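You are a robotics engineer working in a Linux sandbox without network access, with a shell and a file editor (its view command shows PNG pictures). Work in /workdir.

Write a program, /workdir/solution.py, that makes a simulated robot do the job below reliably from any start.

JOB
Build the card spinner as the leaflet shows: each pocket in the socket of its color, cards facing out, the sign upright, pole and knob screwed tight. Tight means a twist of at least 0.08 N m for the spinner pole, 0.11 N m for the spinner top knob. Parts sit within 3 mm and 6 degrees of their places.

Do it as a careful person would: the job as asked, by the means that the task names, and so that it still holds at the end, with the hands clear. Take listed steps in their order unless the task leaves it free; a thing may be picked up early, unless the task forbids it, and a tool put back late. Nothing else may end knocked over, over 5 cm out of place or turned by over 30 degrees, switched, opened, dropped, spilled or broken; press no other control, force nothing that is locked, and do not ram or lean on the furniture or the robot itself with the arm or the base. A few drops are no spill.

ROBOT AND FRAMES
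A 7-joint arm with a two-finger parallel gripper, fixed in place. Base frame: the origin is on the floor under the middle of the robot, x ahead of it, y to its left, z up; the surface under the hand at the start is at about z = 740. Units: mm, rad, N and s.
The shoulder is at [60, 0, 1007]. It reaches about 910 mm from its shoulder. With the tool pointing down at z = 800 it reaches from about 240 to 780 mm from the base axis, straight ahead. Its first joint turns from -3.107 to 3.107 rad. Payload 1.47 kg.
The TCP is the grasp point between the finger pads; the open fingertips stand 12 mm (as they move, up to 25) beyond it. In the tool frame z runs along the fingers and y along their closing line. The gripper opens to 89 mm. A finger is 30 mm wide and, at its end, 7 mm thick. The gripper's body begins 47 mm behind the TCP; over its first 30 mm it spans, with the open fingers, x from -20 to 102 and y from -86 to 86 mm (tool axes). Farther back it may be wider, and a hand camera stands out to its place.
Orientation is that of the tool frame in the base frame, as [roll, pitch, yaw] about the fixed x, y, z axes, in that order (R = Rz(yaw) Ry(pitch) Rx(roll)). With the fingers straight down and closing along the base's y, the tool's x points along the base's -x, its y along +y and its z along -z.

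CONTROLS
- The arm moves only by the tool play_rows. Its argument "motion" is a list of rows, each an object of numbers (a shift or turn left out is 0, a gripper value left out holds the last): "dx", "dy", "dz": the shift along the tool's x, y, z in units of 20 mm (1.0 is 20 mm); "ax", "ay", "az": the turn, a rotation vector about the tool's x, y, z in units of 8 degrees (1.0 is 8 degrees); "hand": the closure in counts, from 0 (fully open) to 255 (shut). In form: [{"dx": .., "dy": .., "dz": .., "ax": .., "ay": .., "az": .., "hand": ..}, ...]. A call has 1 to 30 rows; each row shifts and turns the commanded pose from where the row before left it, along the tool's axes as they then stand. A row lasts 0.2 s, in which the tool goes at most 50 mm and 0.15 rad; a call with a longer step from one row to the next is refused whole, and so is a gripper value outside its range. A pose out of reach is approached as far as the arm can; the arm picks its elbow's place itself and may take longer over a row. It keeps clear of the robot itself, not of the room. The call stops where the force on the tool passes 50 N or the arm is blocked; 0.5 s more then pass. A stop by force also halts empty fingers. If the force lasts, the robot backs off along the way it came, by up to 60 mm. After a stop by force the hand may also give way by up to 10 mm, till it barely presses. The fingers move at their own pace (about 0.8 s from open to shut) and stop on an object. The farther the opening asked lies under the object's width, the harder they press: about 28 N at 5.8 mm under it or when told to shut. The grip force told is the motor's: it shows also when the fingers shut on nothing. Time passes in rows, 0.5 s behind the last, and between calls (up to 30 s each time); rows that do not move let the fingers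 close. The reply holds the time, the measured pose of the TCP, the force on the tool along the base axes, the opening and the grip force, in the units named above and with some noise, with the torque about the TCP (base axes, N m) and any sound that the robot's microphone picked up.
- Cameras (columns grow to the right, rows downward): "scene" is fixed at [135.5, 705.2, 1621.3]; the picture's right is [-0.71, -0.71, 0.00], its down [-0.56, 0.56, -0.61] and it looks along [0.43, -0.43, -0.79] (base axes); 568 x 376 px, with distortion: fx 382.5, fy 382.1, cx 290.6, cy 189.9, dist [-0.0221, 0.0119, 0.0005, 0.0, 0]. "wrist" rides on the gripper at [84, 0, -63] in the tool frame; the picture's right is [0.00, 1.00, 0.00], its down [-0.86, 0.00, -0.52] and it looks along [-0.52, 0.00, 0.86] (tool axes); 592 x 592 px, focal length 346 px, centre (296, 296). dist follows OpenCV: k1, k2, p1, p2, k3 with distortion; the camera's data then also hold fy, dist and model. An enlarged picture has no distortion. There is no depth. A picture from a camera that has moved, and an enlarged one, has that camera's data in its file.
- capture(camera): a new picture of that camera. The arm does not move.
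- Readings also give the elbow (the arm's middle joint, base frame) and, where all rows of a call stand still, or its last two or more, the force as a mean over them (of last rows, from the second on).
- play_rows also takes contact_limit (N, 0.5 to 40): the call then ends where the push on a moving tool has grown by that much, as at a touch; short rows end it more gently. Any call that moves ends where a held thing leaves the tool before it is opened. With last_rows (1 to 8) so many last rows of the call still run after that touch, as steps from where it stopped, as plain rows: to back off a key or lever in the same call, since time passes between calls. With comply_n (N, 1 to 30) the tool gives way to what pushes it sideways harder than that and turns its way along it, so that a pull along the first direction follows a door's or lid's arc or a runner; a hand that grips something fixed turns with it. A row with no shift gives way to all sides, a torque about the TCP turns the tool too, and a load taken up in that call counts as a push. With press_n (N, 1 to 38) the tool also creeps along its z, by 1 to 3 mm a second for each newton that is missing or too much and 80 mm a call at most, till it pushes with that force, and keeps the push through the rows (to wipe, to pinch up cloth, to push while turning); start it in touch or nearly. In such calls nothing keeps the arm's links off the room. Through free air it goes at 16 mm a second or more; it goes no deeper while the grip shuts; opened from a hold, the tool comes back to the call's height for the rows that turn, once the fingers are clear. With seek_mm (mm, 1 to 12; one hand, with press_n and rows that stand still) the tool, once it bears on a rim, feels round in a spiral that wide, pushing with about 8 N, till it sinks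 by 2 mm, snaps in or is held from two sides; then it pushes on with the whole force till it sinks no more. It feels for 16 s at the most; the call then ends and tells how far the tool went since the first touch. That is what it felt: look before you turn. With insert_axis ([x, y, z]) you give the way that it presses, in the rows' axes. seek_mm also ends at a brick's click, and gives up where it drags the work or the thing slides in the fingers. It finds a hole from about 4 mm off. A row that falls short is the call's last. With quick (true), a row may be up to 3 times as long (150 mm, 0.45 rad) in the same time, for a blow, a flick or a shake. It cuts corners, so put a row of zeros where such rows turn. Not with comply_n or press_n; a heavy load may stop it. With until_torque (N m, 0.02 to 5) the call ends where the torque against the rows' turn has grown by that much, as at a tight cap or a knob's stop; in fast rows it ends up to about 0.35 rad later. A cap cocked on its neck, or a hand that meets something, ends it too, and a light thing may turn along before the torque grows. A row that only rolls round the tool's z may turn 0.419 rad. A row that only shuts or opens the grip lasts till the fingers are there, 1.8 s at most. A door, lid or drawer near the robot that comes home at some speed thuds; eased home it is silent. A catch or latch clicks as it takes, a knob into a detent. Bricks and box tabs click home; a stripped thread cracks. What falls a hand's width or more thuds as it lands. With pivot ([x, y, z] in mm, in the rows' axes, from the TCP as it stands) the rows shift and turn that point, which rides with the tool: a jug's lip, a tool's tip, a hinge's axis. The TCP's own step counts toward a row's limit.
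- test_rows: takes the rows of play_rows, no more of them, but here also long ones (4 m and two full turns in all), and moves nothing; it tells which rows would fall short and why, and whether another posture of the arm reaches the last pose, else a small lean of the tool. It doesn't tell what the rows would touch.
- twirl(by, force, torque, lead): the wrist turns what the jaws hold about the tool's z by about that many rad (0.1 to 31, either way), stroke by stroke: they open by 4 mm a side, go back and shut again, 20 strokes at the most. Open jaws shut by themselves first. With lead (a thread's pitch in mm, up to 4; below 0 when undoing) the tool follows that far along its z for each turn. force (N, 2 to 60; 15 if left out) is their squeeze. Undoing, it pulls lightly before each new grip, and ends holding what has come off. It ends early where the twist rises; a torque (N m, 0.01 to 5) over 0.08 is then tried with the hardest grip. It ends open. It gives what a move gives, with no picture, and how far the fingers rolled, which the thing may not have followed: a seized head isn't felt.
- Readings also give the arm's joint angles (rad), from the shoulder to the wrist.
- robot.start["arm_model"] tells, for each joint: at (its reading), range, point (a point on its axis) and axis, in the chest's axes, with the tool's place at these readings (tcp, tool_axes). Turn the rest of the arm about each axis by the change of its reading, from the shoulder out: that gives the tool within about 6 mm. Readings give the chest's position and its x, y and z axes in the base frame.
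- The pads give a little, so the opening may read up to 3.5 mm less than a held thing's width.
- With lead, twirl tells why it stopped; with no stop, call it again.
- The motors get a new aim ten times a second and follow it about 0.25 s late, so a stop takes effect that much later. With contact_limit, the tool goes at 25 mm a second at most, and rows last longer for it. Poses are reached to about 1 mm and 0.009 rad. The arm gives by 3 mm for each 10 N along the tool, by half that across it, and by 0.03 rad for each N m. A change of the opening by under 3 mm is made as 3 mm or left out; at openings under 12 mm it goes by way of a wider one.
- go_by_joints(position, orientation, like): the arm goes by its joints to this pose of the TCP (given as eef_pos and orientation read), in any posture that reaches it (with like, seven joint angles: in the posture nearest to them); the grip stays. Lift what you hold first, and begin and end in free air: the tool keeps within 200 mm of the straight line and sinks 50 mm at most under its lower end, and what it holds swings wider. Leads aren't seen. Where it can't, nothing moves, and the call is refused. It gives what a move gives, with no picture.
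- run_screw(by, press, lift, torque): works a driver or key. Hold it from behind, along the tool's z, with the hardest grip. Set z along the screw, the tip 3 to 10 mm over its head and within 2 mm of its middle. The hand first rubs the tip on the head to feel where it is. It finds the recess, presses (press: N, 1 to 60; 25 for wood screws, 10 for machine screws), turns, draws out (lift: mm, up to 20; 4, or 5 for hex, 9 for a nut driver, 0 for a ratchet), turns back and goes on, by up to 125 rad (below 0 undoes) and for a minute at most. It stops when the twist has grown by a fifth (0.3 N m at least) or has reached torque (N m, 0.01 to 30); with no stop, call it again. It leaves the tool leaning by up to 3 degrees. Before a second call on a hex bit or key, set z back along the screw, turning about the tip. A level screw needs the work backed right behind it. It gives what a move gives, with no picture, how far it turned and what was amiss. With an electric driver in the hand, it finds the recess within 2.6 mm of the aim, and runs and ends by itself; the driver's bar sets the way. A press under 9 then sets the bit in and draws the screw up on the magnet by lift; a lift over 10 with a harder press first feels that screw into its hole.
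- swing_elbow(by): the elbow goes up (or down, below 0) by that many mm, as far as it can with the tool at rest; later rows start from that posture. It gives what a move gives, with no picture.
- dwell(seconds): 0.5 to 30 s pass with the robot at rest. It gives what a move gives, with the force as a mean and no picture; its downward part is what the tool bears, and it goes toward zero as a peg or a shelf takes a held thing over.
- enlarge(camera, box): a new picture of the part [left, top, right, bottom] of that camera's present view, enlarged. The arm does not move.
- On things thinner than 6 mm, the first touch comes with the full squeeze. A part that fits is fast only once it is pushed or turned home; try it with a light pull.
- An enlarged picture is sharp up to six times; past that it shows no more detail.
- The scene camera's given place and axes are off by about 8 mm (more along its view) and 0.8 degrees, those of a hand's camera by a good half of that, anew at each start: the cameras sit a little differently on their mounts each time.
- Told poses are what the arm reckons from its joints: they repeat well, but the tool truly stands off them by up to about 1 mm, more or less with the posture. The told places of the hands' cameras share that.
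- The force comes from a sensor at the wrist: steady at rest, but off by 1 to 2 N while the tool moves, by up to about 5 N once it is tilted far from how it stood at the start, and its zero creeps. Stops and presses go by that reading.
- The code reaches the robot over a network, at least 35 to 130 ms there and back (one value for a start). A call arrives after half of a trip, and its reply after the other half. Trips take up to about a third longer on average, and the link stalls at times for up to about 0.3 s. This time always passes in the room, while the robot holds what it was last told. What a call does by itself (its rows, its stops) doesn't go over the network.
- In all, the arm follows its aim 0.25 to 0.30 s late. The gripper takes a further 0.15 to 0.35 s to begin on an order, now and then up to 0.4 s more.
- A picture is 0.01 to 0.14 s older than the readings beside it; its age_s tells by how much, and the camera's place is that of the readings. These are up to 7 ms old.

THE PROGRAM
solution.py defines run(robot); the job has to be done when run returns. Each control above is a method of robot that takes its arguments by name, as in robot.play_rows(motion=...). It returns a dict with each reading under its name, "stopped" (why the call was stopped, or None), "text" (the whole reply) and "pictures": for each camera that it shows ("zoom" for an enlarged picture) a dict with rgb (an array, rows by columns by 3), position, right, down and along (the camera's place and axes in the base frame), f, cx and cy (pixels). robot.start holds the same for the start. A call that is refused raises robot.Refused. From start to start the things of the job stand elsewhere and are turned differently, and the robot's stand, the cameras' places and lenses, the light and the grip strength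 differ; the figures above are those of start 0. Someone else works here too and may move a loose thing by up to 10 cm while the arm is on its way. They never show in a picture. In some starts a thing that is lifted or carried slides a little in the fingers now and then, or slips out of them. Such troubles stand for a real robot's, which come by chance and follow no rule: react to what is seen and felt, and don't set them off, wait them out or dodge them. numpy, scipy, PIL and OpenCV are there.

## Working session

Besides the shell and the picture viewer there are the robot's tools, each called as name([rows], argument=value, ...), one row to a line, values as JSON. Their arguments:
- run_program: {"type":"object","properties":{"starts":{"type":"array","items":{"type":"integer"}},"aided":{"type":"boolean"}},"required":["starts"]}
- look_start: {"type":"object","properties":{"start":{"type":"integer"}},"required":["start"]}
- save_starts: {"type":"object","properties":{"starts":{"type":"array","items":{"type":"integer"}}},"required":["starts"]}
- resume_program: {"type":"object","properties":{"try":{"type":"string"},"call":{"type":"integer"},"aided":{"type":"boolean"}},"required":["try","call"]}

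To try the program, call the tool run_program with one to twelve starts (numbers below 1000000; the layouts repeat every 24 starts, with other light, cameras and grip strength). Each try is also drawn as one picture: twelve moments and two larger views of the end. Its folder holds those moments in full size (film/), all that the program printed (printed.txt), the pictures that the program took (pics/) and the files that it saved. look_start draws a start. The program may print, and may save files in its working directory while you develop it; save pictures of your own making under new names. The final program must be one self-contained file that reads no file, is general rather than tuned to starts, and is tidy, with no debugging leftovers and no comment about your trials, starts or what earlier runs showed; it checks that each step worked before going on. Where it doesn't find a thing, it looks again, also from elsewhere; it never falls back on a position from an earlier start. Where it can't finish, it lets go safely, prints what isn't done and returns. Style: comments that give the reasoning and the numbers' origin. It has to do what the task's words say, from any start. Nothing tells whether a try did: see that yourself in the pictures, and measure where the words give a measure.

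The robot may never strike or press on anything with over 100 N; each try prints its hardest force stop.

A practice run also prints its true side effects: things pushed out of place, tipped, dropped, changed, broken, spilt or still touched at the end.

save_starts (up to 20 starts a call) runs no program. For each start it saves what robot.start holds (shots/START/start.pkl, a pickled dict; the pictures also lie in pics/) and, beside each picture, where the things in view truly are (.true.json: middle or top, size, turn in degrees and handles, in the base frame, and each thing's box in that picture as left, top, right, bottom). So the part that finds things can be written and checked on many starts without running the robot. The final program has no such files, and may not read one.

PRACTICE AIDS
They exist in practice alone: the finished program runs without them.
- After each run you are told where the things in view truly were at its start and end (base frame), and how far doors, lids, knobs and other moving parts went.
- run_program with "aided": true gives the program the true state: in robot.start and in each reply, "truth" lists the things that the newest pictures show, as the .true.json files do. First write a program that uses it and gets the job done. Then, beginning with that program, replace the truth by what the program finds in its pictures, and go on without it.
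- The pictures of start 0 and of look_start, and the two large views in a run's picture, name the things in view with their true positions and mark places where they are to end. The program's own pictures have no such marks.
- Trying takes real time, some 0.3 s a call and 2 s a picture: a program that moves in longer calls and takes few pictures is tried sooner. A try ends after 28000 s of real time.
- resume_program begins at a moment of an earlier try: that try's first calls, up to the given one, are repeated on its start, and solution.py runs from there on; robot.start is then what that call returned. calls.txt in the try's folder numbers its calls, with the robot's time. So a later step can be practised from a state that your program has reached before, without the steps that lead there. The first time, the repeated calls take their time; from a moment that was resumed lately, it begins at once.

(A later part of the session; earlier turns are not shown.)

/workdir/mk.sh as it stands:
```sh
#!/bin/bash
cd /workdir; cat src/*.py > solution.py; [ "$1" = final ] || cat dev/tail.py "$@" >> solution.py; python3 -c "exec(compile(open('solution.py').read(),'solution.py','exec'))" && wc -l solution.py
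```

```bash
cd /workdir && ls runs/018_start133 runs/018_start133/film | head -40; grep -n "^mat" runs/018_start133/out.txt; cat src/d_view.py src/e_fit.py
```

```text
runs/018_start133:
calls.txt
film
film.png
log.pkl
out.txt
pics
printed.txt
solution.py

runs/018_start133/film:
00_0s.png
01_66s.png
02_101s.png
03_162s.png
04_228s.png
05_400s.png
06_559s.png
07_810s.png
08_950s.png
09_1168s.png
10_1365s.png
11_1626s.png
13:mat [573.97 239.08 749.68] true [574.0, 239.0, 744.0] mount [-2.23 -2.2   2.79 -0.03  0.23  0.54]

# ---------------------------------------------------------------- pictures and the camera's mount

MAT_TOP = 749.0   # the table is at 740 and the mat is 9 thick; the calibration refines it
GRID = 25.0       # pitch of the lines printed on the mat
FAINT_EDGE = 0.025  # change of brightness per pixel: above grain and soft shadows, below a part's outline

# Ranges of hue (degrees), depth of colour and lightness, all from logarithms relative to the mat.
# Besides these, "odd" is any grey that stands out from the grey around it.
ANY = (-9, 360)
COLOURS = {
    "pink": ((0, 20), (0.25, 0.8), ANY), "red": ((18, 38), (0.45, 9), ANY),
    "orange": ((42, 63), (0.6, 9), ANY), "brown": ((40, 57), (0.15, 0.62), (-9, -0.25)),
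    "wood": ((57, 76), (0.28, 0.75), ANY), "brass": ((63, 84), (0.4, 9), ANY),
    "yellow": ((71, 90), (0.55, 9), ANY), "green": ((120, 168), (0.25, 9), ANY),
    "blue": ((222, 258), (0.25, 9), ANY), "black": (ANY, (0, 0.16), (-9, -0.4)),
    "pale": (ANY, (0, 0.28), ANY)}


class View:
    """One picture with its camera; the columns of axes are right, down and along."""

    def __init__(self, picture, hand, mount=np.zeros(6)):
        u, _, vt = np.linalg.svd(np.array([picture[k] for k in ("right", "down", "along")]).T)
        self.told = np.array(picture["position"], float), u @ vt
        self.rgb = np.ascontiguousarray(picture["rgb"])
        self.f, self.middle = picture["f"], np.array([picture["cx"], picture["cy"]])
        self.size = np.array(self.rgb.shape[1::-1])
        # Logarithms make an edge's contrast the same in light and in shade.
        self.log = np.log(self.rgb.astype(np.float32) + 14)
        self.hand, self.grey, self.paints = hand, np.zeros(3), {}
        self.remount(mount)

    def remount(self, mount):
        """mount: the camera's true offset (3) and turn (3) from its told place, in its own axes."""
        self.eye = self.told[0] + self.told[1] @ mount[:3]
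        self.axes = self.told[1] @ turn(mount[3:6])

    def depth(self, points):
        return (points - self.eye) @ self.axes[:, 2]

    def project(self, points):
        local = (points - self.eye) @ self.axes
        return self.middle + self.f * local[..., :2] / np.maximum(local[..., 2:], 1.0)

    def shows(self, points, border=3):
        uv = self.project(points)
        return ((uv > border) & (uv < self.size - border)).all(-1) & (self.depth(points) > 20)

    def sees(self, points, things=()):
        """Which points are in the picture and hidden neither by the hand nor by the things."""
        seen = self.shows(points)
        for thing in (*self.hand, *things):
            if seen.any():
                seen[seen] = ~thing.shape.hides(thing.to_local(points[seen]), thing.to_local(self.eye))
        return seen

    def clear_of(self, things):
        """A map that is 1 where neither the things nor the hand are in the picture."""
        clear = np.ones(self.rgb.shape[:2], np.uint8)
        for thing in (*things, *self.hand):
            for corners in (thing.to_world(corners) for corners, _ in thing.shape.pieces):
                corners = corners[self.depth(corners) > 5]
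                if len(corners) > 2:
                    uv = np.clip(self.project(corners), -5000, 5000).astype(np.int32)
                    cv2.fillConvexPoly(clear, cv2.convexHull(uv), 0)
        return cv2.erode(clear, np.ones((5, 5))).astype(np.float32)

    def slopes(self):
        """The colour gradient's energy in double-angle form (2), and its whole plus that of a faint edge."""
        rgb = cv2.GaussianBlur(self.rgb.astype(np.float32), (0, 0), 0.8)
        x, y = (cv2.Sobel(rgb, -1, *order, scale=1 / 8) for order in ((1, 0), (0, 1)))
        xx, yy, xy = (x * x).mean(2), (y * y).mean(2), (x * y).mean(2)
        faint = FAINT_EDGE * (cv2.GaussianBlur(rgb.mean(2), (0, 0), 3) + 14)
        return np.dstack([xx - yy, 2 * xy, xx + yy + faint ** 2])

    def paint(self, colour):
        """A map that is 1 where the picture has that colour, judged against the mat's grey."""
        if colour not in self.paints:
            red, green, blue = cv2.split(cv2.GaussianBlur(self.log, (0, 0), 0.7) - np.float32(self.grey))
            depth, hue = cv2.cartToPolar(red - green, (red + green) / 2 - blue, angleInDegrees=True)
            light = (red + green + blue) / 3
            if colour == "odd":
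                level = np.clip(128 + 100 * light, 0, 255).astype(np.uint8)
                mask = (depth < 0.25) & (cv2.absdiff(level, cv2.medianBlur(level, 51)) > 10)
            else:
                mask = np.all([(low <= value) & (value <= high)
                               for value, (low, high) in zip((hue, depth, light), COLOURS[colour])], 0)
            # White in shade can't be told from the mat, so it proves less than a colour does.
            self.paints[colour] = mask.astype(np.float32) * (0.65 if colour == "pale" else 1)
        return self.paints[colour]

    def on_plane(self, uv, z):
        """Where the rays of pixels meet the level z."""
        flat = (np.asarray(uv, float) - self.middle) / self.f
        rays = flat @ self.axes[:, :2].T + self.axes[:, 2]
        return self.eye + rays * ((z - self.eye[2]) / np.minimum(rays[..., 2:], -0.05))


def sample(image, uv):
    """Bilinear values at pixel coordinates, in which the first pixel's middle is (0.5, 0.5)."""
    grid = (uv.reshape(-1, uv.shape[-2], 2) - 0.5).astype(np.float32)
    values = cv2.remap(image, grid, None, cv2.INTER_LINEAR, borderMode=cv2.BORDER_REPLICATE)
    return values.reshape(uv.shape[:-1] + image.shape[2:])


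def grid_lines(view, farthest):
    """Sub-pixel points on thin, faint, bright lines, with each line's heading on the mat."""
    grey = view.log.mean(2)
    x, y, xx, xy, yy = (ndimage.gaussian_filter(grey, 1.2, order=o)
                        for o in ((0, 1), (1, 0), (0, 2), (1, 1), (2, 0)))
    across = 0.5 * np.arctan2(-2 * xy, yy - xx)
    nx, ny = np.cos(across), np.sin(across)
    crest = xx * nx * nx + 2 * xy * nx * ny + yy * ny * ny
    shift = -(x * nx + y * ny) / np.minimum(crest, -1e-6)
    contrast = ndimage.maximum_filter(grey, 9) - ndimage.minimum_filter(grey, 9)
    good = ((crest < -0.0035) & (abs(xx + yy - crest) < -0.3 * crest) & (contrast < 0.33)
            & (abs(shift * nx) <= 0.5) & (abs(shift * ny) <= 0.5))
    # Grain makes short crests only; a line's crest goes on for many pixels.
    labels, _ = ndimage.label(good, np.ones((3, 3)))
    good &= np.bincount(labels.ravel())[labels] >= 7
    normal = np.stack([nx[good], ny[good]], 1)
    uv = np.argwhere(good)[:, ::-1] + 0.5 + normal * shift[good][:, None]
    at = view.on_plane(uv, MAT_TOP)
    along = view.on_plane(uv + normal[:, ::-1] * [1, -1], MAT_TOP) - at
    near = np.linalg.norm(at - view.eye, axis=1) < farthest
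    return uv[near], heading(along[near].T)


def grid_heading(headings):
    """The grid's heading, up to quarter turns."""
    angle = np.angle(np.exp(4j * headings).sum()) / 4
    for _ in range(3):
        off = wrap(4 * (headings - angle)) / 4
        angle += np.median(off[abs(off) < 0.15])
    return angle


def calibrate(views):
    """Finds the mount for which the mat's grid falls on itself in views of different yaw and lean.

    Returns the mount, the mat's height, the grid's heading and the share of line points that agree.
    """
    lines = [grid_lines(view, 420) for view in views]
    angle = grid_heading(np.concatenate([headings for _, headings in lines]))
    points, families = [], []
    for uv, headings in lines:
        keep = np.flatnonzero(abs(wrap(4 * (headings - angle))) < 0.5)
        keep = keep[::max(1, len(keep) // 600)]
        points.append(uv[keep])
        families.append((abs(np.cos(headings[keep] - angle)) > 0.7).astype(int))
    family = np.concatenate(families)

    def crosswise(mount, z, grid_angle):
        """Each point's coordinate across its line."""
        for view in views:
            view.remount(mount)
        at = np.concatenate([view.on_plane(uv, z) for view, uv in zip(views, points)]) - views[0].told[0]
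        return (at * about_z(grid_angle).T[family]).sum(1)

    def phases(c):
        wave = np.exp(2j * np.pi * c / GRID)
        return np.array([wave[family == k].sum() for k in (0, 1)])

    def misfit(x):
        return (crosswise(x[:6], x[6], x[7]) - x[8:][family] + GRID / 2) % GRID - GRID / 2

    # The grid repeats, so the offset is first searched over all that a mount may be off by.
    zero = crosswise(np.zeros(6), MAT_TOP, angle)
    slopes = np.array([crosswise(step, MAT_TOP, angle) - zero for step in np.eye(6)[:3]])
    offsets = np.array(list(itertools.product(range(-15, 16, 3), range(-15, 16, 3), range(-33, 34, 3))))
    best = max(offsets, key=lambda offset: abs(phases(zero + offset @ slopes)).sum())
    x = np.r_[best, 0, 0, 0, MAT_TOP, angle, np.angle(phases(zero + best @ slopes)) * GRID / (2 * np.pi)]
    for scale in (3.0, 1.0, 0.4):
        x = least_squares(misfit, x, loss="cauchy", f_scale=scale, x_scale="jac").x
    share = np.mean(abs(misfit(x)) < 0.8)
    return x[:6], x[6], x[7], share



# ---------------------------------------------------------------- fitting shapes to pictures

def outline(thing, view, others):
    """The thing's edges that the view shows: points, their normals in the picture, and weights."""
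    shape = thing.shape
    rays = thing.to_local(view.eye) - shape.edge
    left, right = (shape.left * rays).sum(1) > 0, (shape.right * rays).sum(1) > 0
    index = np.flatnonzero((left != right) | (left & shape.drawn))
    index = index[view.sees(thing.to_world(shape.edge[index]), [thing, *others])]
    points = thing.to_world(shape.edge[index])
    along = view.project(points + shape.edge_along[index] @ thing.R.T) - view.project(points)
    # An edge between two faces of one piece shows by shading alone, so it counts less.
    weights = np.linalg.norm(along, axis=1) * shape.edge_length[index] * np.where((left != right)[index], 1, 0.5)
    return points, unit(along[:, ::-1] * [1, -1]), weights


def across(slopes, normals):
    """The gradient's energy along the normals less that square to them."""
    return (slopes[..., 0] * (normals[..., 0] ** 2 - normals[..., 1] ** 2)
            + slopes[..., 1] * 2 * normals[..., 0] * normals[..., 1])


def nearest_edges(view, points, normals, spread):
    """For each point, the offset (px) and the strength (0 to 1) of the best edge within its reach."""
    offsets = np.arange(-np.ceil(2 * spread) - 1, np.ceil(2 * spread) + 1.5)
    slopes = sample(view.slopes, view.project(points)[:, None] + offsets[:, None] * normals[:, None])
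    energy = np.maximum(across(slopes, normals[:, None]), 0)
    before, here, after = (np.sqrt(energy[:, k:len(offsets) - 2 + k]) for k in range(3))
    peak = offsets[1:-1] + np.clip(0.5 * (after - before) / np.maximum(2 * here - before - after, 1e-6), -1, 1)
    strength = (energy / slopes[..., 2])[:, 1:-1] * ((here >= before) & (here > after))
    best = np.arange(len(points)), (strength * np.sqrt(here) * np.exp(-0.5 * (peak / spread) ** 2)).argmax(1)
    return peak[best], strength[best]


def fit(thing, views, others, slack, axes=np.eye(3), spreads=(3, 2.5, 2, 1.5, 1.2, 1, 1)):
    """Moves the thing till its edges lie on those of the views.

    slack: how far it may be off, as three shifts (mm) and three turns (rad) along the columns of axes.
    """
    start, state = thing, np.zeros(6)
    for k, spread in enumerate(spreads):
        if k % 3 == 0:
            outlines = [outline(thing, view, others) for view in views]
            outlines = [(thing.to_local(points), *rest) for points, *rest in outlines]
        matrix, vector = np.eye(6), -state
        for view, (points, normals, weights) in zip(views, outlines):
            if len(points) < 5:
                continue
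            points = thing.to_world(points)
            offsets, strengths = nearest_edges(view, points, normals, spread)
            slope = np.stack([((view.project(points + 0.1 * axis) - view.project(points)) * normals).sum(1) * 10
                              for axis in axes.T], 1)
            rows = np.c_[slope, np.cross((points - thing.middle) @ axes, slope)] * slack
            # Errors of neighbouring points are alike: about 10 px of edge make one reading.
            weights = weights / 10 * strengths / (1 + (offsets / spread) ** 2) ** 2
            matrix += (rows.T * weights) @ rows
            vector += (rows.T * weights) @ offsets
        state = state + np.linalg.solve(matrix, vector)
        thing = start.moved(axes @ (state * slack)[:3], turn(axes @ (state * slack)[3:]))
    return thing


def edge_support(thing, views, others):
    """(share of the thing's outline that the views bear out, that outline's length in px)."""
    found, length = 0.0, 1e-6
    for view in views:
        points, normals, weights = outline(thing, view, others)
        if len(points):
            tolerance = np.hypot(1.0, 0.6 * view.f / view.depth(thing.middle))
            offsets, strengths = nearest_edges(view, points, normals, tolerance)
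            found += weights @ (np.minimum(2 * strengths, 1) * np.exp(-0.5 * (offsets / tolerance) ** 4))
            length += weights.sum()
    return found / length, length


def painted_skin(thing, view, others, most):
    """Points of known colour on the faces that the view shows: points, colours, areas in px."""
    shape = thing.shape
    points, colours = thing.to_world(shape.skin[:most]), shape.skin_colours[:most]
    facing = ((shape.skin_normals[:most] @ thing.R.T) * unit(view.eye - points)).sum(1)
    keep = (facing > 0.2) & colours.astype(bool)
    keep[keep] = view.sees(points[keep], [thing, *others])
    return points[keep], colours[keep], facing[keep] * (view.f / view.depth(points[keep])) ** 2


def paint_support(thing, views, others, shifts=np.zeros((1, 3))):
    """For each shift, the share of the thing's skin that shows its colour (a half if none is known)."""
    found, area = np.full(len(shifts), 0.5e-6), 1e-6
    for view in views:
        points, colours, areas = painted_skin(thing, view, others, 250 if len(shifts) > 1 else 2000)
        for colour in set(colours):
            uv = view.project(points[colours == colour] + shifts[:, None])
            found += sample(view.paint(colour), uv) @ areas[colours == colour]
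        area += areas.sum()
    return found / area


def best_shift(thing, views, others, shifts):
    """(rough score, thing) at the shift where edges and colours agree best."""
    found, length = np.zeros(len(shifts)), 30.0
    for view in views:
        points, normals, weights = outline(thing, view, others)
        if len(points):
            skip = len(points) // 120 + 1
            slopes = sample(view.slopes, view.project(points[::skip] + shifts[:, None]))
            found += (across(slopes, normals[::skip]) / slopes[..., 2]) @ weights[::skip] * skip
            length += weights.sum()
    scores = found / length + 0.7 * paint_support(thing, views, others, shifts)
    return scores.max(), thing.moved(shifts[scores.argmax()])


def best_pose(thing, views, others, turns, shifts):
    """Like best_shift(), over turns about the upright as well; returns the thing alone."""
    tries = [best_shift(thing.moved(rotation=about_z(angle)), views, others, shifts) for angle in turns]
    return max(tries, key=lambda t: t[0])[1]


def lattice(first, second, reach, step):
    """Shifts within the plane of two directions."""
    ticks = np.arange(-(reach // step), reach // step + 1) * step
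    return (ticks[:, None, None] * first + ticks[:, None] * second).reshape(-1, 3)
```

View /workdir/runs/018_start133/film/11_1626s.png

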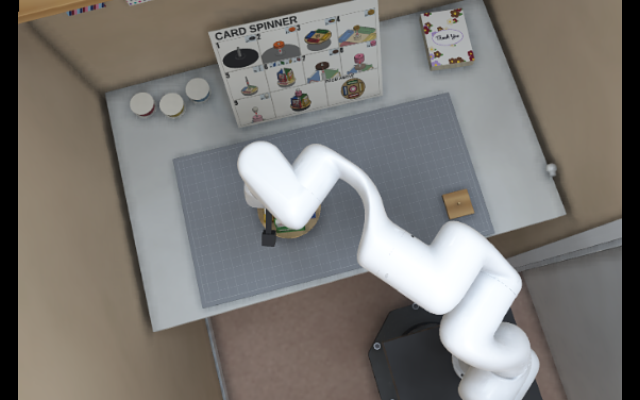

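```bash
cd /workdir && ./mk.sh
```

```text
2016 solution.py
```

run_program(starts=[152,153,154,156,157,158,159,160], aided=true)

```text
start 152: the program ran to its end; ended at 816 s after 449 calls; force stops 0; side effects: none; picture: runs/019_start152/film.png
truly, at the start (base frame, mm): spinner foot middle [521.0, 167.0, 783.0], turned -21.0 degrees; bearing ring middle [703.0, 229.0, 754.0], turned 83.0 degrees; spinner turntable middle [701.0, 387.0, 758.0], turned -120.0 degrees; brass collar middle [485.0, 315.0, 754.0], turned 67.0 degrees; red card pocket middle [707.0, -44.0, 791.0], turned -91.0 degrees; yellow card pocket middle [598.0, 13.0, 791.0], turned -91.0 degrees; green card pocket middle [705.0, -159.0, 791.0], turned -91.0 degrees; blue card pocket middle [596.0, -102.0, 791.0], turned -91.0 degrees; sign plate middle [437.0, 418.0, 753.0], turned 28.0 degrees; sign drum middle [758.0, 116.0, 766.0], turned -138.0 degrees; spinner pole middle [500.0, -161.0, 824.0], turned -91.0 degrees; spinner top knob middle [745.0, -73.0, 763.0], turned -84.0 degrees; pole peg holder middle [500.0, -161.0, 760.0], turned -91.0 degrees
truly, at the end (base frame, mm): spinner foot middle [521.0, 167.0, 783.0], turned -22.0 degrees; spinner turntable middle [521.0, 167.0, 786.0], turned -115.0 degrees; brass collar middle [521.0, 167.0, 801.0], turned 64.0 degrees; red card pocket middle [472.0, 191.0, 824.0], turned -115.0 degrees; yellow card pocket middle [499.0, 118.0, 824.0], turned -25.0 degrees; green card pocket middle [571.0, 144.0, 824.0], turned 65.0 degrees; blue card pocket middle [545.0, 216.0, 824.0], turned 155.0 degrees; sign plate middle [521.0, 167.0, 882.0], turned 0.0 degrees; sign drum middle [521.0, 167.0, 904.0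], turned -140.0 degrees; spinner pole middle [521.0, 167.0, 869.0], turned -79.0 degrees; spinner top knob middle [521.0, 167.0, 939.0], turned -38.0 degrees; grey project mat middle [615.0, 162.0, 744.0], turned -91.0 degrees; pole peg holder middle [500.0, -161.0, 760.0], turned -91.0 degrees
The spinner is built.
calls 449 real 1025 cpu 95

start 153: the program ran to its end; ended at 980 s after 524 calls; force stops 0; side effects: none; picture: runs/019_start153/film.png
truly, at the start (base frame, mm): spinner foot middle [571.0, 151.0, 783.0], turned -89.0 degrees; bearing ring middle [455.0, 197.0, 754.0], turned 49.0 degrees; spinner turntable middle [607.0, 424.0, 758.0], turned -169.0 degrees; brass collar middle [382.0, 181.0, 754.0], turned -79.0 degrees; red card pocket middle [668.0, -53.0, 791.0], turned -89.0 degrees; yellow card pocket middle [558.0, 1.0, 791.0], turned -89.0 degrees; green card pocket middle [669.0, -168.0, 791.0], turned -89.0 degrees; blue card pocket middle [559.0, -114.0, 791.0], turned -89.0 degrees; sign plate middle [427.0, 395.0, 753.0], turned 94.0 degrees; sign drum middle [411.0, -87.0, 766.0], turned -95.0 degrees; spinner pole middle [464.0, -175.0, 824.0], turned -89.0 degrees; spinner top knob middle [411.0, 17.0, 763.0], turned -150.0 degrees; grey project mat middle [571.0, 151.0, 744.0], turned -89.0 degrees
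truly, at the end (base frame, mm): spinner foot middle [571.0, 151.0, 783.0], turned -90.0 degrees; spinner turntable middle [571.0, 151.0, 786.0], turned 153.0 degrees; brass collar middle [571.0, 151.0, 801.0], turned -76.0 degrees; red card pocket middle [596.0, 200.0, 824.0], turned 153.0 degrees; yellow card pocket middle [523.0, 176.0, 824.0], turned -117.0 degrees; green card pocket middle [546.0, 103.0, 824.0], turned -27.0 degrees; blue card pocket middle [620.0, 127.0, 824.0], turned 62.0 degrees; sign plate middle [571.0, 151.0, 882.0], turned 72.0 degrees; sign drum middle [571.0, 151.0, 904.0], turned -77.0 degrees; spinner pole middle [571.0, 151.0, 869.0], turned -77.0 degrees; spinner top knob middle [571.0, 151.0, 939.0], turned 110.0 degrees; grey project mat middle [571.0, 151.0, 744.0], turned -89.0 degrees; card spinner leaflet middle [930.0, 121.0, 873.0], turned -89.0 degrees
sign plate: the fingers didn't close on it
The spinner is built.
calls 525 real 1202 cpu 135

start 154: the program ran to its end; ended at 846 s after 474 calls; force stops 0; side effects: none; picture: runs/019_start154/film.png
truly, at the start (base frame, mm): spinner foot middle [625.0, 254.0, 783.0], turned 66.0 degrees; bearing ring middle [444.0, 316.0, 754.0], turned 54.0 degrees; spinner turntable middle [691.0, 521.0, 758.0], turned 128.0 degrees; brass collar middle [427.0, 400.0, 754.0], turned -1.0 degrees; red card pocket middle [727.0, 25.0, 791.0], turned -90.0 degrees; yellow card pocket middle [617.0, 80.0, 791.0], turned -90.0 degrees; green card pocket middle [727.0, -90.0, 791.0], turned -90.0 degrees; blue card pocket middle [617.0, -35.0, 791.0], turned -90.0 degrees; sign plate middle [512.0, 440.0, 753.0], turned 93.0 degrees; sign drum middle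 [775.0, 293.0, 766.0], turned -133.0 degrees; spinner pole middle [522.0, -95.0, 824.0], turned -90.0 degrees; spinner top knob middle [450.0, 66.0, 763.0], turned 152.0 degrees; pole peg holder middle [522.0, -95.0, 760.0], turned -90.0 degrees
truly, at the end (base frame, mm): spinner turntable middle [625.0, 254.0, 786.0], turned 160.0 degrees; brass collar middle [625.0, 254.0, 801.0], turned -14.0 degrees; red card pocket middle [644.0, 305.0, 824.0], turned 160.0 degrees; yellow card pocket middle [574.0, 272.0, 824.0], turned -110.0 degrees; green card pocket middle [607.0, 202.0, 824.0], turned -20.0 degrees; blue card pocket middle [676.0, 235.0, 824.0], turned 70.0 degrees; sign plate middle [626.0, 254.0, 882.0], turned 87.0 degrees; sign drum middle [625.0, 253.0, 904.0], turned -146.0 degrees; spinner pole middle [625.0, 254.0, 869.0], turned -83.0 degrees; spinner top knob middle [625.0, 254.0, 939.0], turned 145.0 degrees; grey project mat middle [632.0, 230.0, 744.0], turned -90.0 degrees; card spinner leaflet middle [974.0, 185.0, 873.0], turned -90.0 degrees
The spinner is built.
calls 475 real 1074 cpu 103

start 156: the program ran to its end; ended at 905 s after 467 calls; force stops 0; side effects: none; picture: runs/019_start156/film.png
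truly, at the start (base frame, mm): spinner foot middle [597.0, 160.0, 783.0], turned 88.0 degrees; bearing ring middle [488.0, 272.0, 754.0], turned 5.0 degrees; spinner turntable middle [689.0, 417.0, 758.0], turned 99.0 degrees; brass collar middle [421.0, 438.0, 754.0], turned -113.0 degrees; red card pocket middle [707.0, -25.0, 791.0], turned -90.0 degrees; yellow card pocket middle [597.0, 30.0, 791.0], turned -90.0 degrees; green card pocket middle [707.0, -140.0, 791.0], turned -90.0 degrees; blue card pocket middle [597.0, -85.0, 791.0], turned -90.0 degrees; sign plate middle [472.0, 527.0, 753.0], turned 72.0 degrees; sign drum middle [789.0, 64.0, 766.0], turned -35.0 degrees; spinner pole middle [502.0, -145.0, 824.0], turned -90.0 degrees; spinner top knob middle [528.0, 43.0, 763.0], turned -90.0 degrees; grey project mat middle [613.0, 180.0, 744.0], turned -90.0 degrees
truly, at the end (base frame, mm): spinner foot middle [597.0, 160.0, 783.0], turned 88.0 degrees; spinner turntable middle [597.0, 159.0, 786.0], turned 63.0 degrees; brass collar middle [597.0, 160.0, 801.0], turned -115.0 degrees; red card pocket middle [646.0, 135.0, 824.0], turned 63.0 degrees; yellow card pocket middle [622.0, 208.0, 824.0], turned 153.0 degrees; green card pocket middle [549.0, 185.0, 824.0], turned -117.0 degrees; blue card pocket middle [572.0, 111.0, 824.0], turned -27.0 degrees; sign plate middle [597.0, 160.0, 882.0], turned 68.0 degrees; sign drum middle [597.0, 159.0, 904.0], turned -36.0 degrees; spinner pole middle [597.0, 160.0, 869.0], turned -83.0 degrees; spinner top knob middle [597.0, 160.0, 939.0], turned -71.0 degrees; grey project mat middle [613.0, 180.0, 744.0], turned -90.0 degrees; card spinner leaflet middle [951.0, 144.0, 873.0], turned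 -87.0 degrees; pole peg holder middle [502.0, -145.0, 760.0], turned -90.0 degrees
The spinner is built.
calls 468 real 1115 cpu 115

start 157: the program ran to its end; ended at 903 s after 514 calls; force stops 0; side effects: none; picture: runs/019_start157/film.png
truly, at the start (base frame, mm): spinner foot middle [567.0, 357.0, 783.0], turned -98.0 degrees; bearing ring middle [488.0, 56.0, 754.0], turned 136.0 degrees; spinner turntable middle [624.0, 547.0, 758.0], turned 170.0 degrees; brass collar middle [387.0, 152.0, 754.0], turned 91.0 degrees; red card pocket middle [664.0, 32.0, 791.0], turned -91.0 degrees; yellow card pocket middle [555.0, 89.0, 791.0], turned -91.0 degrees; green card pocket middle [661.0, -83.0, 791.0], turned -91.0 degrees; blue card pocket middle [552.0, -26.0, 791.0], turned -91.0 degrees; sign drum middle [418.0, 251.0, 766.0], turned -115.0 degrees; spinner pole middle [456.0, -83.0, 824.0], turned -91.0 degrees; spinner top knob middle [594.0, -154.0, 763.0], turned -99.0 degrees; grey project mat middle [574.0, 239.0, 744.0], turned -91.0 degrees; pole peg holder middle [456.0, -83.0, 760.0], turned -91.0 degrees
truly, at the end (base frame, mm): spinner foot middle [567.0, 357.0, 783.0], turned -98.0 degrees; spinner turntable middle [567.0, 357.0, 786.0], turned 79.0 degrees; brass collar middle [567.0, 357.0, 801.0], turned 86.0 degrees; red card pocket middle [621.0, 347.0, 824.0], turned 79.0 degrees; yellow card pocket middle [578.0, 411.0, 824.0], turned 169.0 degrees; green card pocket middle [514.0, 368.0, 824.0], turned -101.0 degrees; blue card pocket middle [557.0, 304.0, 824.0], turned -11.0 degrees; sign plate middle [566.0, 357.0, 882.0], turned 25.0 degrees; sign drum middle [567.0, 357.0, 904.0],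 turned -110.0 degrees; spinner pole middle [567.0, 357.0, 869.0], turned -72.0 degrees; spinner top knob middle [567.0, 357.0, 939.0], turned 158.0 degrees; grey project mat middle [574.0, 239.0, 744.0], turned -91.0 degrees
bearing ring: the fingers didn't close on it
The spinner is built.
calls 515 real 1111 cpu 113

start 158: the program ran to its end; ended at 838 s after 454 calls; force stops 0; side effects: none; picture: runs/019_start158/film.png
truly, at the start (base frame, mm): spinner foot middle [566.0, 220.0, 783.0], turned -91.0 degrees; bearing ring middle [368.0, 109.0, 754.0], turned -176.0 degrees; spinner turntable middle [608.0, 547.0, 758.0], turned 1.0 degrees; brass collar middle [425.0, 413.0, 754.0], turned -53.0 degrees; red card pocket middle [657.0, 13.0, 791.0], turned -91.0 degrees; yellow card pocket middle [548.0, 70.0, 791.0], turned -91.0 degrees; green card pocket middle [655.0, -102.0, 791.0], turned -91.0 degrees; blue card pocket middle [546.0, -45.0, 791.0], turned -91.0 degrees; sign plate middle [455.0, 538.0, 753.0], turned 80.0 degrees; sign drum middle [685.0, 109.0, 766.0], turned 149.0 degrees; spinner pole middle [450.0, -103.0, 824.0], turned -91.0 degrees; spinner top knob middle [751.0, 79.0, 763.0], turned -47.0 degrees; grey project mat middle [566.0, 220.0, 744.0], turned -91.0 degrees
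truly, at the end (base frame, mm): spinner foot middle [566.0, 220.0, 783.0], turned -91.0 degrees; spinner turntable middle [566.0, 220.0, 786.0], turned 71.0 degrees; brass collar middle [566.0, 220.0, 801.0], turned -78.0 degrees; red card pocket middle [618.0, 202.0, 824.0], turned 71.0 degrees; yellow card pocket middle [583.0, 272.0, 824.0], turned 161.0 degrees; green card pocket middle [515.0, 237.0, 824.0], turned -109.0 degrees; blue card pocket middle [549.0, 168.0, 824.0], turned -19.0 degrees; sign plate middle [566.0, 220.0, 882.0], turned 81.0 degrees; sign drum middle [566.0, 220.0, 904.0], turned 149.0 degrees; spinner pole middle [566.0, 220.0, 869.0], turned -81.0 degrees; spinner top knob middle [566.0, 220.0, 939.0], turned -50.0 degrees; grey project mat middle [566.0, 220.0, 744.0], turned -91.0 degrees; card spinner leaflet middle [920.0, 216.0, 873.0], turned -92.0 degrees; pole peg holder middle [450.0, -103.0, 760.0], turned -91.0 degrees
The spinner is built.
calls 455 real 1025 cpu 98

start 159: the program ran to its end; ended at 968 s after 534 calls; force stops 0; side effects: none; picture: runs/019_start159/film.png
truly, at the start (base frame, mm): spinner foot middle [571.0, 159.0, 783.0], turned -77.0 degrees; bearing ring middle [412.0, 539.0, 754.0], turned 137.0 degrees; spinner turntable middle [555.0, 440.0, 758.0], turned 80.0 degrees; brass collar middle [395.0, 118.0, 754.0], turned 143.0 degrees; red card pocket middle [605.0, -55.0, 791.0], turned -91.0 degrees; yellow card pocket middle [496.0, 1.0, 791.0], turned -91.0 degrees; green card pocket middle [604.0, -170.0, 791.0], turned -91.0 degrees; blue card pocket middle [495.0, -114.0, 791.0], turned -91.0 degrees; sign plate middle [363.0, 332.0, 753.0], turned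 -129.0 degrees; sign drum middle [535.0, -232.0, 766.0], turned 79.0 degrees; spinner pole middle [399.0, -173.0, 824.0], turned -91.0 degrees; spinner top knob middle [375.0, 192.0, 763.0], turned -177.0 degrees; pole peg holder middle [399.0, -173.0, 760.0], turned -91.0 degrees; grey project mat middle [512.0, 151.0, 744.0], turned -91.0 degrees
truly, at the end (base frame, mm): spinner turntable middle [572.0, 159.0, 786.0], turned 62.0 degrees; brass collar middle [571.0, 160.0, 801.0], turned 140.0 degrees; red card pocket middle [620.0, 134.0, 824.0], turned 62.0 degrees; yellow card pocket middle [597.0, 208.0, 824.0], turned 152.0 degrees; green card pocket middle [523.0, 185.0, 824.0], turned -118.0 degrees; blue card pocket middle [546.0, 111.0, 824.0], turned -28.0 degrees; sign plate middle [571.0, 160.0, 882.0], turned -130.0 degrees; sign drum middle [572.0, 159.0, 904.0], turned 76.0 degrees; spinner pole middle [571.0, 159.0, 869.0], turned -76.0 degrees; spinner top knob middle [571.0, 159.0, 939.0], turned 136.0 degrees; grey project mat middle [512.0, 151.0, 744.0], turned -91.0 degrees; card spinner leaflet middle [883.0, 147.0, 873.0], turned -89.0 degrees
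turntable: it slipped out of the fingers
The spinner is built.
calls 534 real 1169 cpu 153

start 160: the program ran to its end; ended at 1018 s after 520 calls; force stops 0; side effects: none; picture: runs/019_start160/film.png
truly, at the start (base frame, mm): spinner foot middle [572.0, 189.0, 783.0], turned -92.0 degrees; bearing ring middle [401.0, 197.0, 754.0], turned -169.0 degrees; spinner turntable middle [633.0, 425.0, 758.0], turned -143.0 degrees; brass collar middle [724.0, 195.0, 754.0], turned -144.0 degrees; red card pocket middle [661.0, -19.0, 791.0], turned -92.0 degrees; yellow card pocket middle [553.0, 39.0, 791.0], turned -92.0 degrees; green card pocket middle [658.0, -134.0, 791.0], turned -92.0 degrees; blue card pocket middle [550.0, -76.0, 791.0], turned -92.0 degrees; sign plate middle [453.0, 579.0, 753.0], turned -41.0 degrees; sign drum middle [573.0, -152.0, 766.0], turned 93.0 degrees; spinner pole middle [453.0, -133.0, 824.0], turned -92.0 degrees; spinner top knob middle [504.0, -48.0, 763.0], turned 18.0 degrees; pole peg holder middle [453.0, -133.0, 760.0], turned -92.0 degrees; grey project mat middle [572.0, 189.0, 744.0], turned -92.0 degrees
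truly, at the end (base frame, mm): spinner turntable middle [571.0, 189.0, 786.0], turned -115.0 degrees; brass collar middle [571.0, 189.0, 801.0], turned -123.0 degrees; red card pocket middle [522.0, 213.0, 824.0], turned -115.0 degrees; yellow card pocket middle [548.0, 140.0, 824.0], turned -25.0 degrees; green card pocket middle [621.0, 166.0, 824.0], turned 65.0 degrees; blue card pocket middle [595.0, 238.0, 824.0], turned 155.0 degrees; sign plate middle [572.0, 189.0, 882.0], turned -59.0 degrees; sign drum middle [571.0, 188.0, 904.0], turned 90.0 degrees; spinner pole middle [572.0, 189.0, 869.0], turned -79.0 degrees; spinner top knob middle [572.0, 189.0, 939.0], turned 143.0 degrees; grey project mat middle [572.0, 189.0, 744.0], turned -92.0 degrees; card spinner leaflet middle [930.0, 168.0, 873.0], turned -91.0 degrees; pole peg holder middle [453.0, -133.0, 760.0], turned -92.0 degrees
pole: it didn't screw tight at its seat
The spinner is built.
calls 521 real 1225 cpu 124
```

```bash
cd /workdir && grep -n -B14 -A14 "didn't close" runs/019_start153/out.txt | cut -c1-220; echo ======; grep -n -B12 -A10 "didn't close" runs/019_start157/out.txt | cut -c1-220
```

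```text
130-  took red pocket o 68.0 held [ 1.47  0.19 74.7 ] err [-0.4  0.1 -0.2] tilt 0/0 yaw -89.5/-89 lean 0 q [-0.04  0.63 -0.06  1.58  0.05  0.93  3.02] #304 t546
131-  hold 1.15 (was 1.00) shift [-0.5 -0.2  0. ] turn 0.3 err [-0.8 -0.2 -0. ] tilt 0/0 yaw 153.1/153 #310 t555
132-  spinner True 1.23 moved [0.2 0.4] err [-0.6  0.7] yaw 152.9/153.0 #310 t555
133-  aim [0. 0.] rel err [0.2 0.9]
134-  hold 1.17 (was 1.14) shift [-0.2  0.   0. ] turn 0.2 err [-1.3 -0.6  0. ] tilt 0/0 yaw 153.2/153 #313 t557
135-  lower left -0.2 drift [ 0.4 -0.4] F [ 0.  -0.3  0.3] touch #316 t562
136-  spinner True 1.10 moved [0.1 0. ] err [-0.5  0.8] yaw 152.8/153.0 #321 t566
137-  seated True 1.15 len 1288 off [-0.25 -0.34  0.06]
138-  confirmed red pocket err [-0.6  0.2 -0.2] tilt 0/0 yaw 152.8/153 #321 t566
139-== sign plate #321 t566 cpu 89
140-  refine sign plate True 1.38 err [-1.9 -0.4  0.6] tilt 0/0 #327 t573
141-  refine sign plate True 1.41 err [-1.3 -0.8  0.2] tilt 0/0 #330 t577
142-      TRUTH moved sign plate [427.0, 395.0, 753.0] -> [395.0, 337.0, 753.0] yaw 92.0 tilt 0
143-  lower left 0.2 drift [-0.8 -0.3] F [ 0.  -0.3 -0.2]  #334 t584
144:sign plate: the fingers didn't close on it
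145-== sign plate #340 t591 cpu 94
146-  search sign plate 3 views ['1.34', '0.51', '0.47'] err [-2.3  0.1  0.5] tilt 0/0 #351 t604
147-  search sign plate 5 views ['1.39', '0.49', '0.36'] err [-1.9 -0.4  0.6] tilt 0/0 #361 t614
148-  find sign plate True #361 t614
149-  refine sign plate True 1.39 err [-1.9 -0.6  0.6] tilt 0/0 #367 t623
150-  refine sign plate True 1.41 err [-1.5 -0.9  0.2] tilt 0/0 #370 t626
151-  lower left -0.4 drift [-0.5  0.4] F [ 0.3 -0.2 -0.6]  #372 t631
152-  took sign plate o 52.0 held [-1.14 -0.21 23.89] err [-1.3 -0.8 -0.8] tilt 1/0 lean 0 q [ 0.77  0.34  0.02  2.23 -0.02  0.57 -0.51] #376 t635
153-  hold 1.38 (was 1.39) shift [-0.2 -0.   0. ] turn 0.1 err [-1.7 -0.5 -0.8] tilt 0/1 #380 t638
154-  spinner True 1.14 moved [-0.3  0.6] err [-0.8  1.4] yaw 152.7/153.0 #380 t638
155-  aim [ 0.1 -0.5] rel err [1.  1.4]
156-  hold 1.34 (was 1.34) shift [-0.1 -0.2  0. ] turn 0.3 err [-1.1 -0.6 -0. ] tilt 0/1 #383 t641
157-  spinner True 1.14 moved [-0.2  0.2] err [-0.9  1.1] yaw 152.7/153.0 #383 t641
158-  aim [-0.1 -0.8] rel err [0.2 0.9]
======
9-  search sign drum 3 views ['1.28'] err [-0.7  0.2 -0.1] tilt 0/0 #29 t38
10-  search sign plate 3 views ['1.34', '0.75', '0.75'] err [-1.1  0.3  0.5] tilt 0/0 #29 t38
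11-  search brass collar 3 views ['1.19'] err [-1.6 -0.4 -0.7] tilt 8/0 #29 t38
12-  search top knob 3 views ['0.93', '0.75', '0.73'] err [-0.4 -0.2  0.1] tilt 90/90 #29 t38
13-mat [572.84 239.74 748.98] true [574.0, 239.0, 744.0] mount [-4.8   3.49 -5.33 -0.    0.24 -0.1 ]
14-== foot #29 t38 cpu 26
15-== bearing ring #29 t38 cpu 26
16-  refine bearing ring True 1.30 err [-0.1  0.5  0. ] tilt 0/0 #36 t76
17-  refine bearing ring True 1.38 err [0.  0.3 0.1] tilt 0/0 #39 t81
18-      TRUTH moved bearing ring [488.0, 56.0, 754.0] -> [464.0, 117.0, 754.0] yaw 135.0 tilt 0
19-      TRUTH moved bearing ring [464.0, 117.0, 754.0] -> [455.0, 140.0, 754.0] yaw 136.0 tilt 0
20-  lower left -0.9 drift [-0.1 -0.3] F [ 0.1 -0.5  0.1]  #44 t90
21:bearing ring: the fingers didn't close on it
22-== bearing ring #50 t98 cpu 38
23-  search bearing ring 3 views ['1.31', '0.50'] err [-0.3  0.2  0. ] tilt 0/0 #61 t113
24-  search bearing ring 5 views ['1.35', '0.55'] err [-0.2  0.4 -0. ] tilt 0/0 #72 t124
25-  find bearing ring True #72 t124
26-  refine bearing ring True 1.29 err [-0.2  0.2 -0. ] tilt 0/0 #78 t134
27-  refine bearing ring True 1.36 err [-0.2  0.7 -0. ] tilt 0/0 #81 t139
28-  lower left 0.5 drift [0.3 0.1] F [-0.1 -0.4 -0.2]  #86 t147
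29-  took bearing ring o 39.9 held [ 0.4  -0.4  25.44] err [-0.5  1.  -0. ] tilt 0/0 lean -0 q [ 0.35  0.2  -0.    2.43  0.    0.52 -0.52] #92 t152
30-  hold 1.36 (was 1.32) shift [ 0.1  0.3 -0.1] turn 0.4 err [-0.1  1.3 -0.1] tilt 0/1 #96 t157
31-  spinner True 1.35 moved [-0.1 -0.5] err [-1.2  0.5] yaw -0.1/170.0 #96 t157
```

```bash
cd /workdir && grep -n -B34 -A40 "didn't screw" runs/019_start160/out.txt | cut -c1-330
```

```text
44-  refine brass collar True 1.27 err [ 0.5 -0.1 -0.1] tilt 0/0 #100 t168
45-  refine brass collar True 1.37 err [ 0.4  0.3 -0.2] tilt 0/0 #103 t173
46-  lower left -0.6 drift [-0.3  0.1] F [-0.1  0.2  0. ]  #105 t178
47-  took brass collar o 22.8 held [ 0.13 -0.03 26.83] err [ 0.3 -0.3 -0.2] tilt 0/0 lean -0 q [ 0.29  1.03 -0.01  1.03  0.01  1.09 -0.27] #109 t180
48-  hold 1.38 (was 1.38) shift [-0.1  0.1 -0. ] turn 0.2 err [ 1.   0.2 -0.4] tilt 0/0 #113 t185
49-  spinner True 1.31 moved [-0. -0.] err [ 0.  -0.9] yaw -114.5/-115.0 #113 t185
50-  aim [0.7 0.8] rel err [0.7 0.7]
51-  hold 1.35 (was 1.28) shift [ 0.2  0.2 -0.1] turn 0.1 err [0.6 0.3 0.5] tilt 0/0 #116 t187
52-  spinner True 1.31 moved [-0.7 -0.7] err [ 0.  -0.8] yaw -114.6/-115.0 #116 t187
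53-  aim [0.7 0.9] rel err [1.1 0.7]
54-  lower left -0.2 drift [-0.4 -0.1] F [-0.1  0.2  0.1] touch #121 t193
55-  spinner True 1.25 moved [-0.6 -0.8] err [ 0.1 -0.8] yaw -114.6/-115.0 #126 t197
56-  seated True 1.38 len 223 off [ 0.55  0.94 -0.01]
57-  confirmed brass collar err [ 0.1 -0.8 -0. ] tilt 0/0 #126 t197
58-== pole #126 t197 cpu 66
59-  refine peg holder True 1.17 err [-1.4 -1.3 -0.6] tilt 0/0 yaw -1.7/-92 #132 t207
60-  refine pole True 0.92 err [ 0.1 -1.2 -0.6] tilt 0/0 #132 t207
61-  refine peg holder True 1.16 err [-0.7 -1.2 -0.7] tilt 0/0 yaw -1.6/-92 #135 t210
62-  refine pole True 1.01 err [ 0.  -0.9 -0.7] tilt 0/0 #135 t210
63-  lower left -0.1 drift [ 0.  -0.6] F [-0.4  0.2  0.1]  #137 t218
64-  took pole o 15.6 held [ 0.27 -0.92 83.22] err [-0.5  0.1 -0.7] tilt 0/0 lean -0 q [-0.31  0.01 -0.02  2.42 -0.    0.71 -0.52] #141 t220
65-  hold 1.11 (was 1.04) shift [ 0.1 -0.3 -0. ] turn 0.1 err [-0.   0.  -0.4] tilt 0/0 #145 t226
66-  spinner True 1.27 moved [ 0.2 -0.3] err [ 0.3 -1.1] yaw -114.6/-115.0 #145 t226
67-  aim [-0.2 -0.1] rel err [ 1.2 -0.1]
68-  hold 1.09 (was 1.08) shift [-0.   0.2 -0. ] turn 0.2 err [-0.1 -0.5 -0.6] tilt 0/0 #148 t228
69-  spinner True 1.27 moved [0.3 0.2] err [ 0.4 -0.9] yaw -114.6/-115.0 #148 t228
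70-  aim [-0.4 -0. ] rel err [1.  0.6]
71-  lower left -0.5 drift [-0.6  0.1] F [-0.3  0.   0.4] touch #153 t233
72-  caught True left -0.7 [(891.9, -0.4), (891.9, -0.4)] #156 t238
73-      #169 twirl [572.2, 188.7, 890.1] F [-0.3, 0.1, -0.3] o 24.3 ['fingers rolled: 17.977', 'strokes: 7']
74-      #170 twirl [572.4, 188.9, 889.9] F [-0.5, 0.0, -0.2] o 24.7 ['fingers rolled: 6.877', 'strokes: 4']
75-      #171 twirl [571.5, 189.4, 889.3] F [-0.5, 0.0, -0.2] o 24.3 ['fingers rolled: 6.004', 'strokes: 4']
76-      #172 twirl [573.0, 187.8, 888.5] F [-0.5, 0.1, 0.1] o 24.7 ['fingers rolled: 6.004', 'strokes: 6']
77-  screw False err [-0.  -0.2 -0.5] tilt 0/0 #172 t419
78:pole: it didn't screw tight at its seat
79-== pole #174 t422 cpu 72
80-  refine pole True 1.01 err [ 0.2 -0.7 -0.5] tilt 0/0 #178 t429
81-  refine pole True 1.05 err [ 0.2 -0.5 -0.5] tilt 0/0 #181 t432
82-  lower left 0.5 drift [-0.3  0. ] F [-0.6 -0.1  0. ]  #186 t442
83-  took pole o 15.6 held [-0.51 -0.28 82.85] err [-0.3  0.1 -0.6] tilt 0/0 lean -0 q [ 0.33  0.33  0.03  1.84 -0.01  0.97  0.53] #192 t446
84-  caught True left -3.8 [(888.4, 0.1), (888.4, 0.1)] #194 t449
85-      #207 twirl [572.5, 188.5, 892.6] F [-0.7, -0.2, 0.0] o 24.7 ['fingers rolled: 2.95', 'strokes: 4', 'stopped: the twist at the wrist rose to the torque asked for']
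86-  screw True err [-0.3 -0.1 -0.5] tilt 0/0 #207 t486
87-  spinner True 1.22 moved [ 0.3 -0.2] err [ 0.3 -1.1] yaw -114.9/-115.0 #210 t488
88-  seated True 1.06 len 375 off [-0.03  0.76 -0.  ]
89-  confirmed pole err [ 0.3 -1.1 -0.5] tilt 0/0 #210 t488
90-== yellow pocket #210 t488 cpu 78
91-  refine yellow pocket True 1.19 err [ 0.4 -0.3 -0.1] tilt 0/0 yaw -91.5/-92 #216 t498
92-  refine yellow pocket True 1.19 err [ 0.4 -0.1  0.1] tilt 0/0 yaw -91.4/-92 #219 t500
93-  lower left 0.0 drift [-0.1  0.2] F [-0.5 -0.4  0.1]  #223 t506
94-  took yellow pocket o 68.0 held [ 6.23 -0.47 74.09] err [ 0.5 -0.4 -0. ] tilt 1/0 yaw -91.3/-92 lean -5 q [ 0.06  0.24  0.02  2.22 -0.02  0.6  -3.02] #227 t509
95-  hold 1.13 (was 1.12) shift [-0.1  0.4 -0.1] turn 0.1 err [ 0.7 -0.1 -0.5] tilt 0/0 yaw -24.8/-25 #233 t520
96-  spinner True 1.33 moved [-0.4 -0. ] err [-0.2 -1.2] yaw -114.7/-115.0 #233 t520
97-  aim [ 0.1 -0. ] rel err [ 0.2 -0.1]
98-  hold 1.13 (was 1.09) shift [-0.2 -0.1 -0.2] turn 0.1 err [ 0.6  0.5 -0.3] tilt 0/1 yaw -24.8/-25 #236 t522
99-  spinner True 1.34 moved [-0. -0.] err [-0.1 -1.2] yaw -114.7/-115.0 #236 t522
100-  aim [ 0.  -0.1] rel err [ 0.3 -0.8]
101-  lower left -0.5 drift [0.9 0.7] F [-0.8  0.   0.9] touch #241 t528
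102-  spinner True 1.22 moved [-0.1  0.1] err [-0.2 -1.3] yaw -114.9/-115.0 #246 t532
103-  seated True 1.13 len 1292 off [-0.15 -0.22  0.02]
104-  confirmed yellow pocket err [ 0.8 -0.7 -0.2] tilt 0/1 yaw -24.9/-25 #246 t532
105-== green pocket #246 t532 cpu 81
106-  refine green pocket True 1.25 err [ 0.6 -0.6 -0.2] tilt 0/0 yaw -91.5/-92 #251 t537
107-  refine green pocket True 1.22 err [ 0.5 -0.5 -0.1] tilt 0/0 yaw -91.5/-92 #254 t540
108-  lower left 0.6 drift [0. 0.] F [-0.8 -0.2  0.2]  #256 t544
109-  took green pocket o 68.0 held [ 1.32 -0.02 74.7 ] err [ 0.8 -0.8 -0.3] tilt 0/0 yaw -91.6/-92 lean -0 q [-0.18  0.64 -0.05  1.57  0.03  0.93  2.93] #260 t547
110-  hold 1.12 (was 1.10) shift [ 0.  -0.3 -0. ] turn 0.1 err [-0.  -0.2  0.1] tilt 0/0 yaw 64.9/65 #265 t554
111-  spinner True 1.26 moved [ 0.6 -0. ] err [ 0.4 -1.3] yaw -115.0/-115.0 #265 t554
112-  aim [0. 0.] rel err [ 1.5 -0.1]
113-  hold 1.12 (was 1.10) shift [-0.1 -0.   0. ] turn 0.2 err [ 0.7  0.  -0.8] tilt 0/0 yaw 64.9/65 #268 t556
114-  spinner True 1.23 moved [0.1 0.2] err [ 0.6 -1.1] yaw -114.7/-115.0 #268 t556
115-  aim [-0.  0.] rel err [ 0.9 -0. ]
116-  lower left -0.7 drift [0.4 0.3] F [-1.2 -0.4  0.7] touch #272 t561
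117-  spinner True 1.09 moved [ 0.4 -0.3] err [ 1.  -1.3] yaw -115.0/-115.0 #277 t565
118-  seated True 1.10 len 1264 off [ 0.34 -0.52 -0.02]
```

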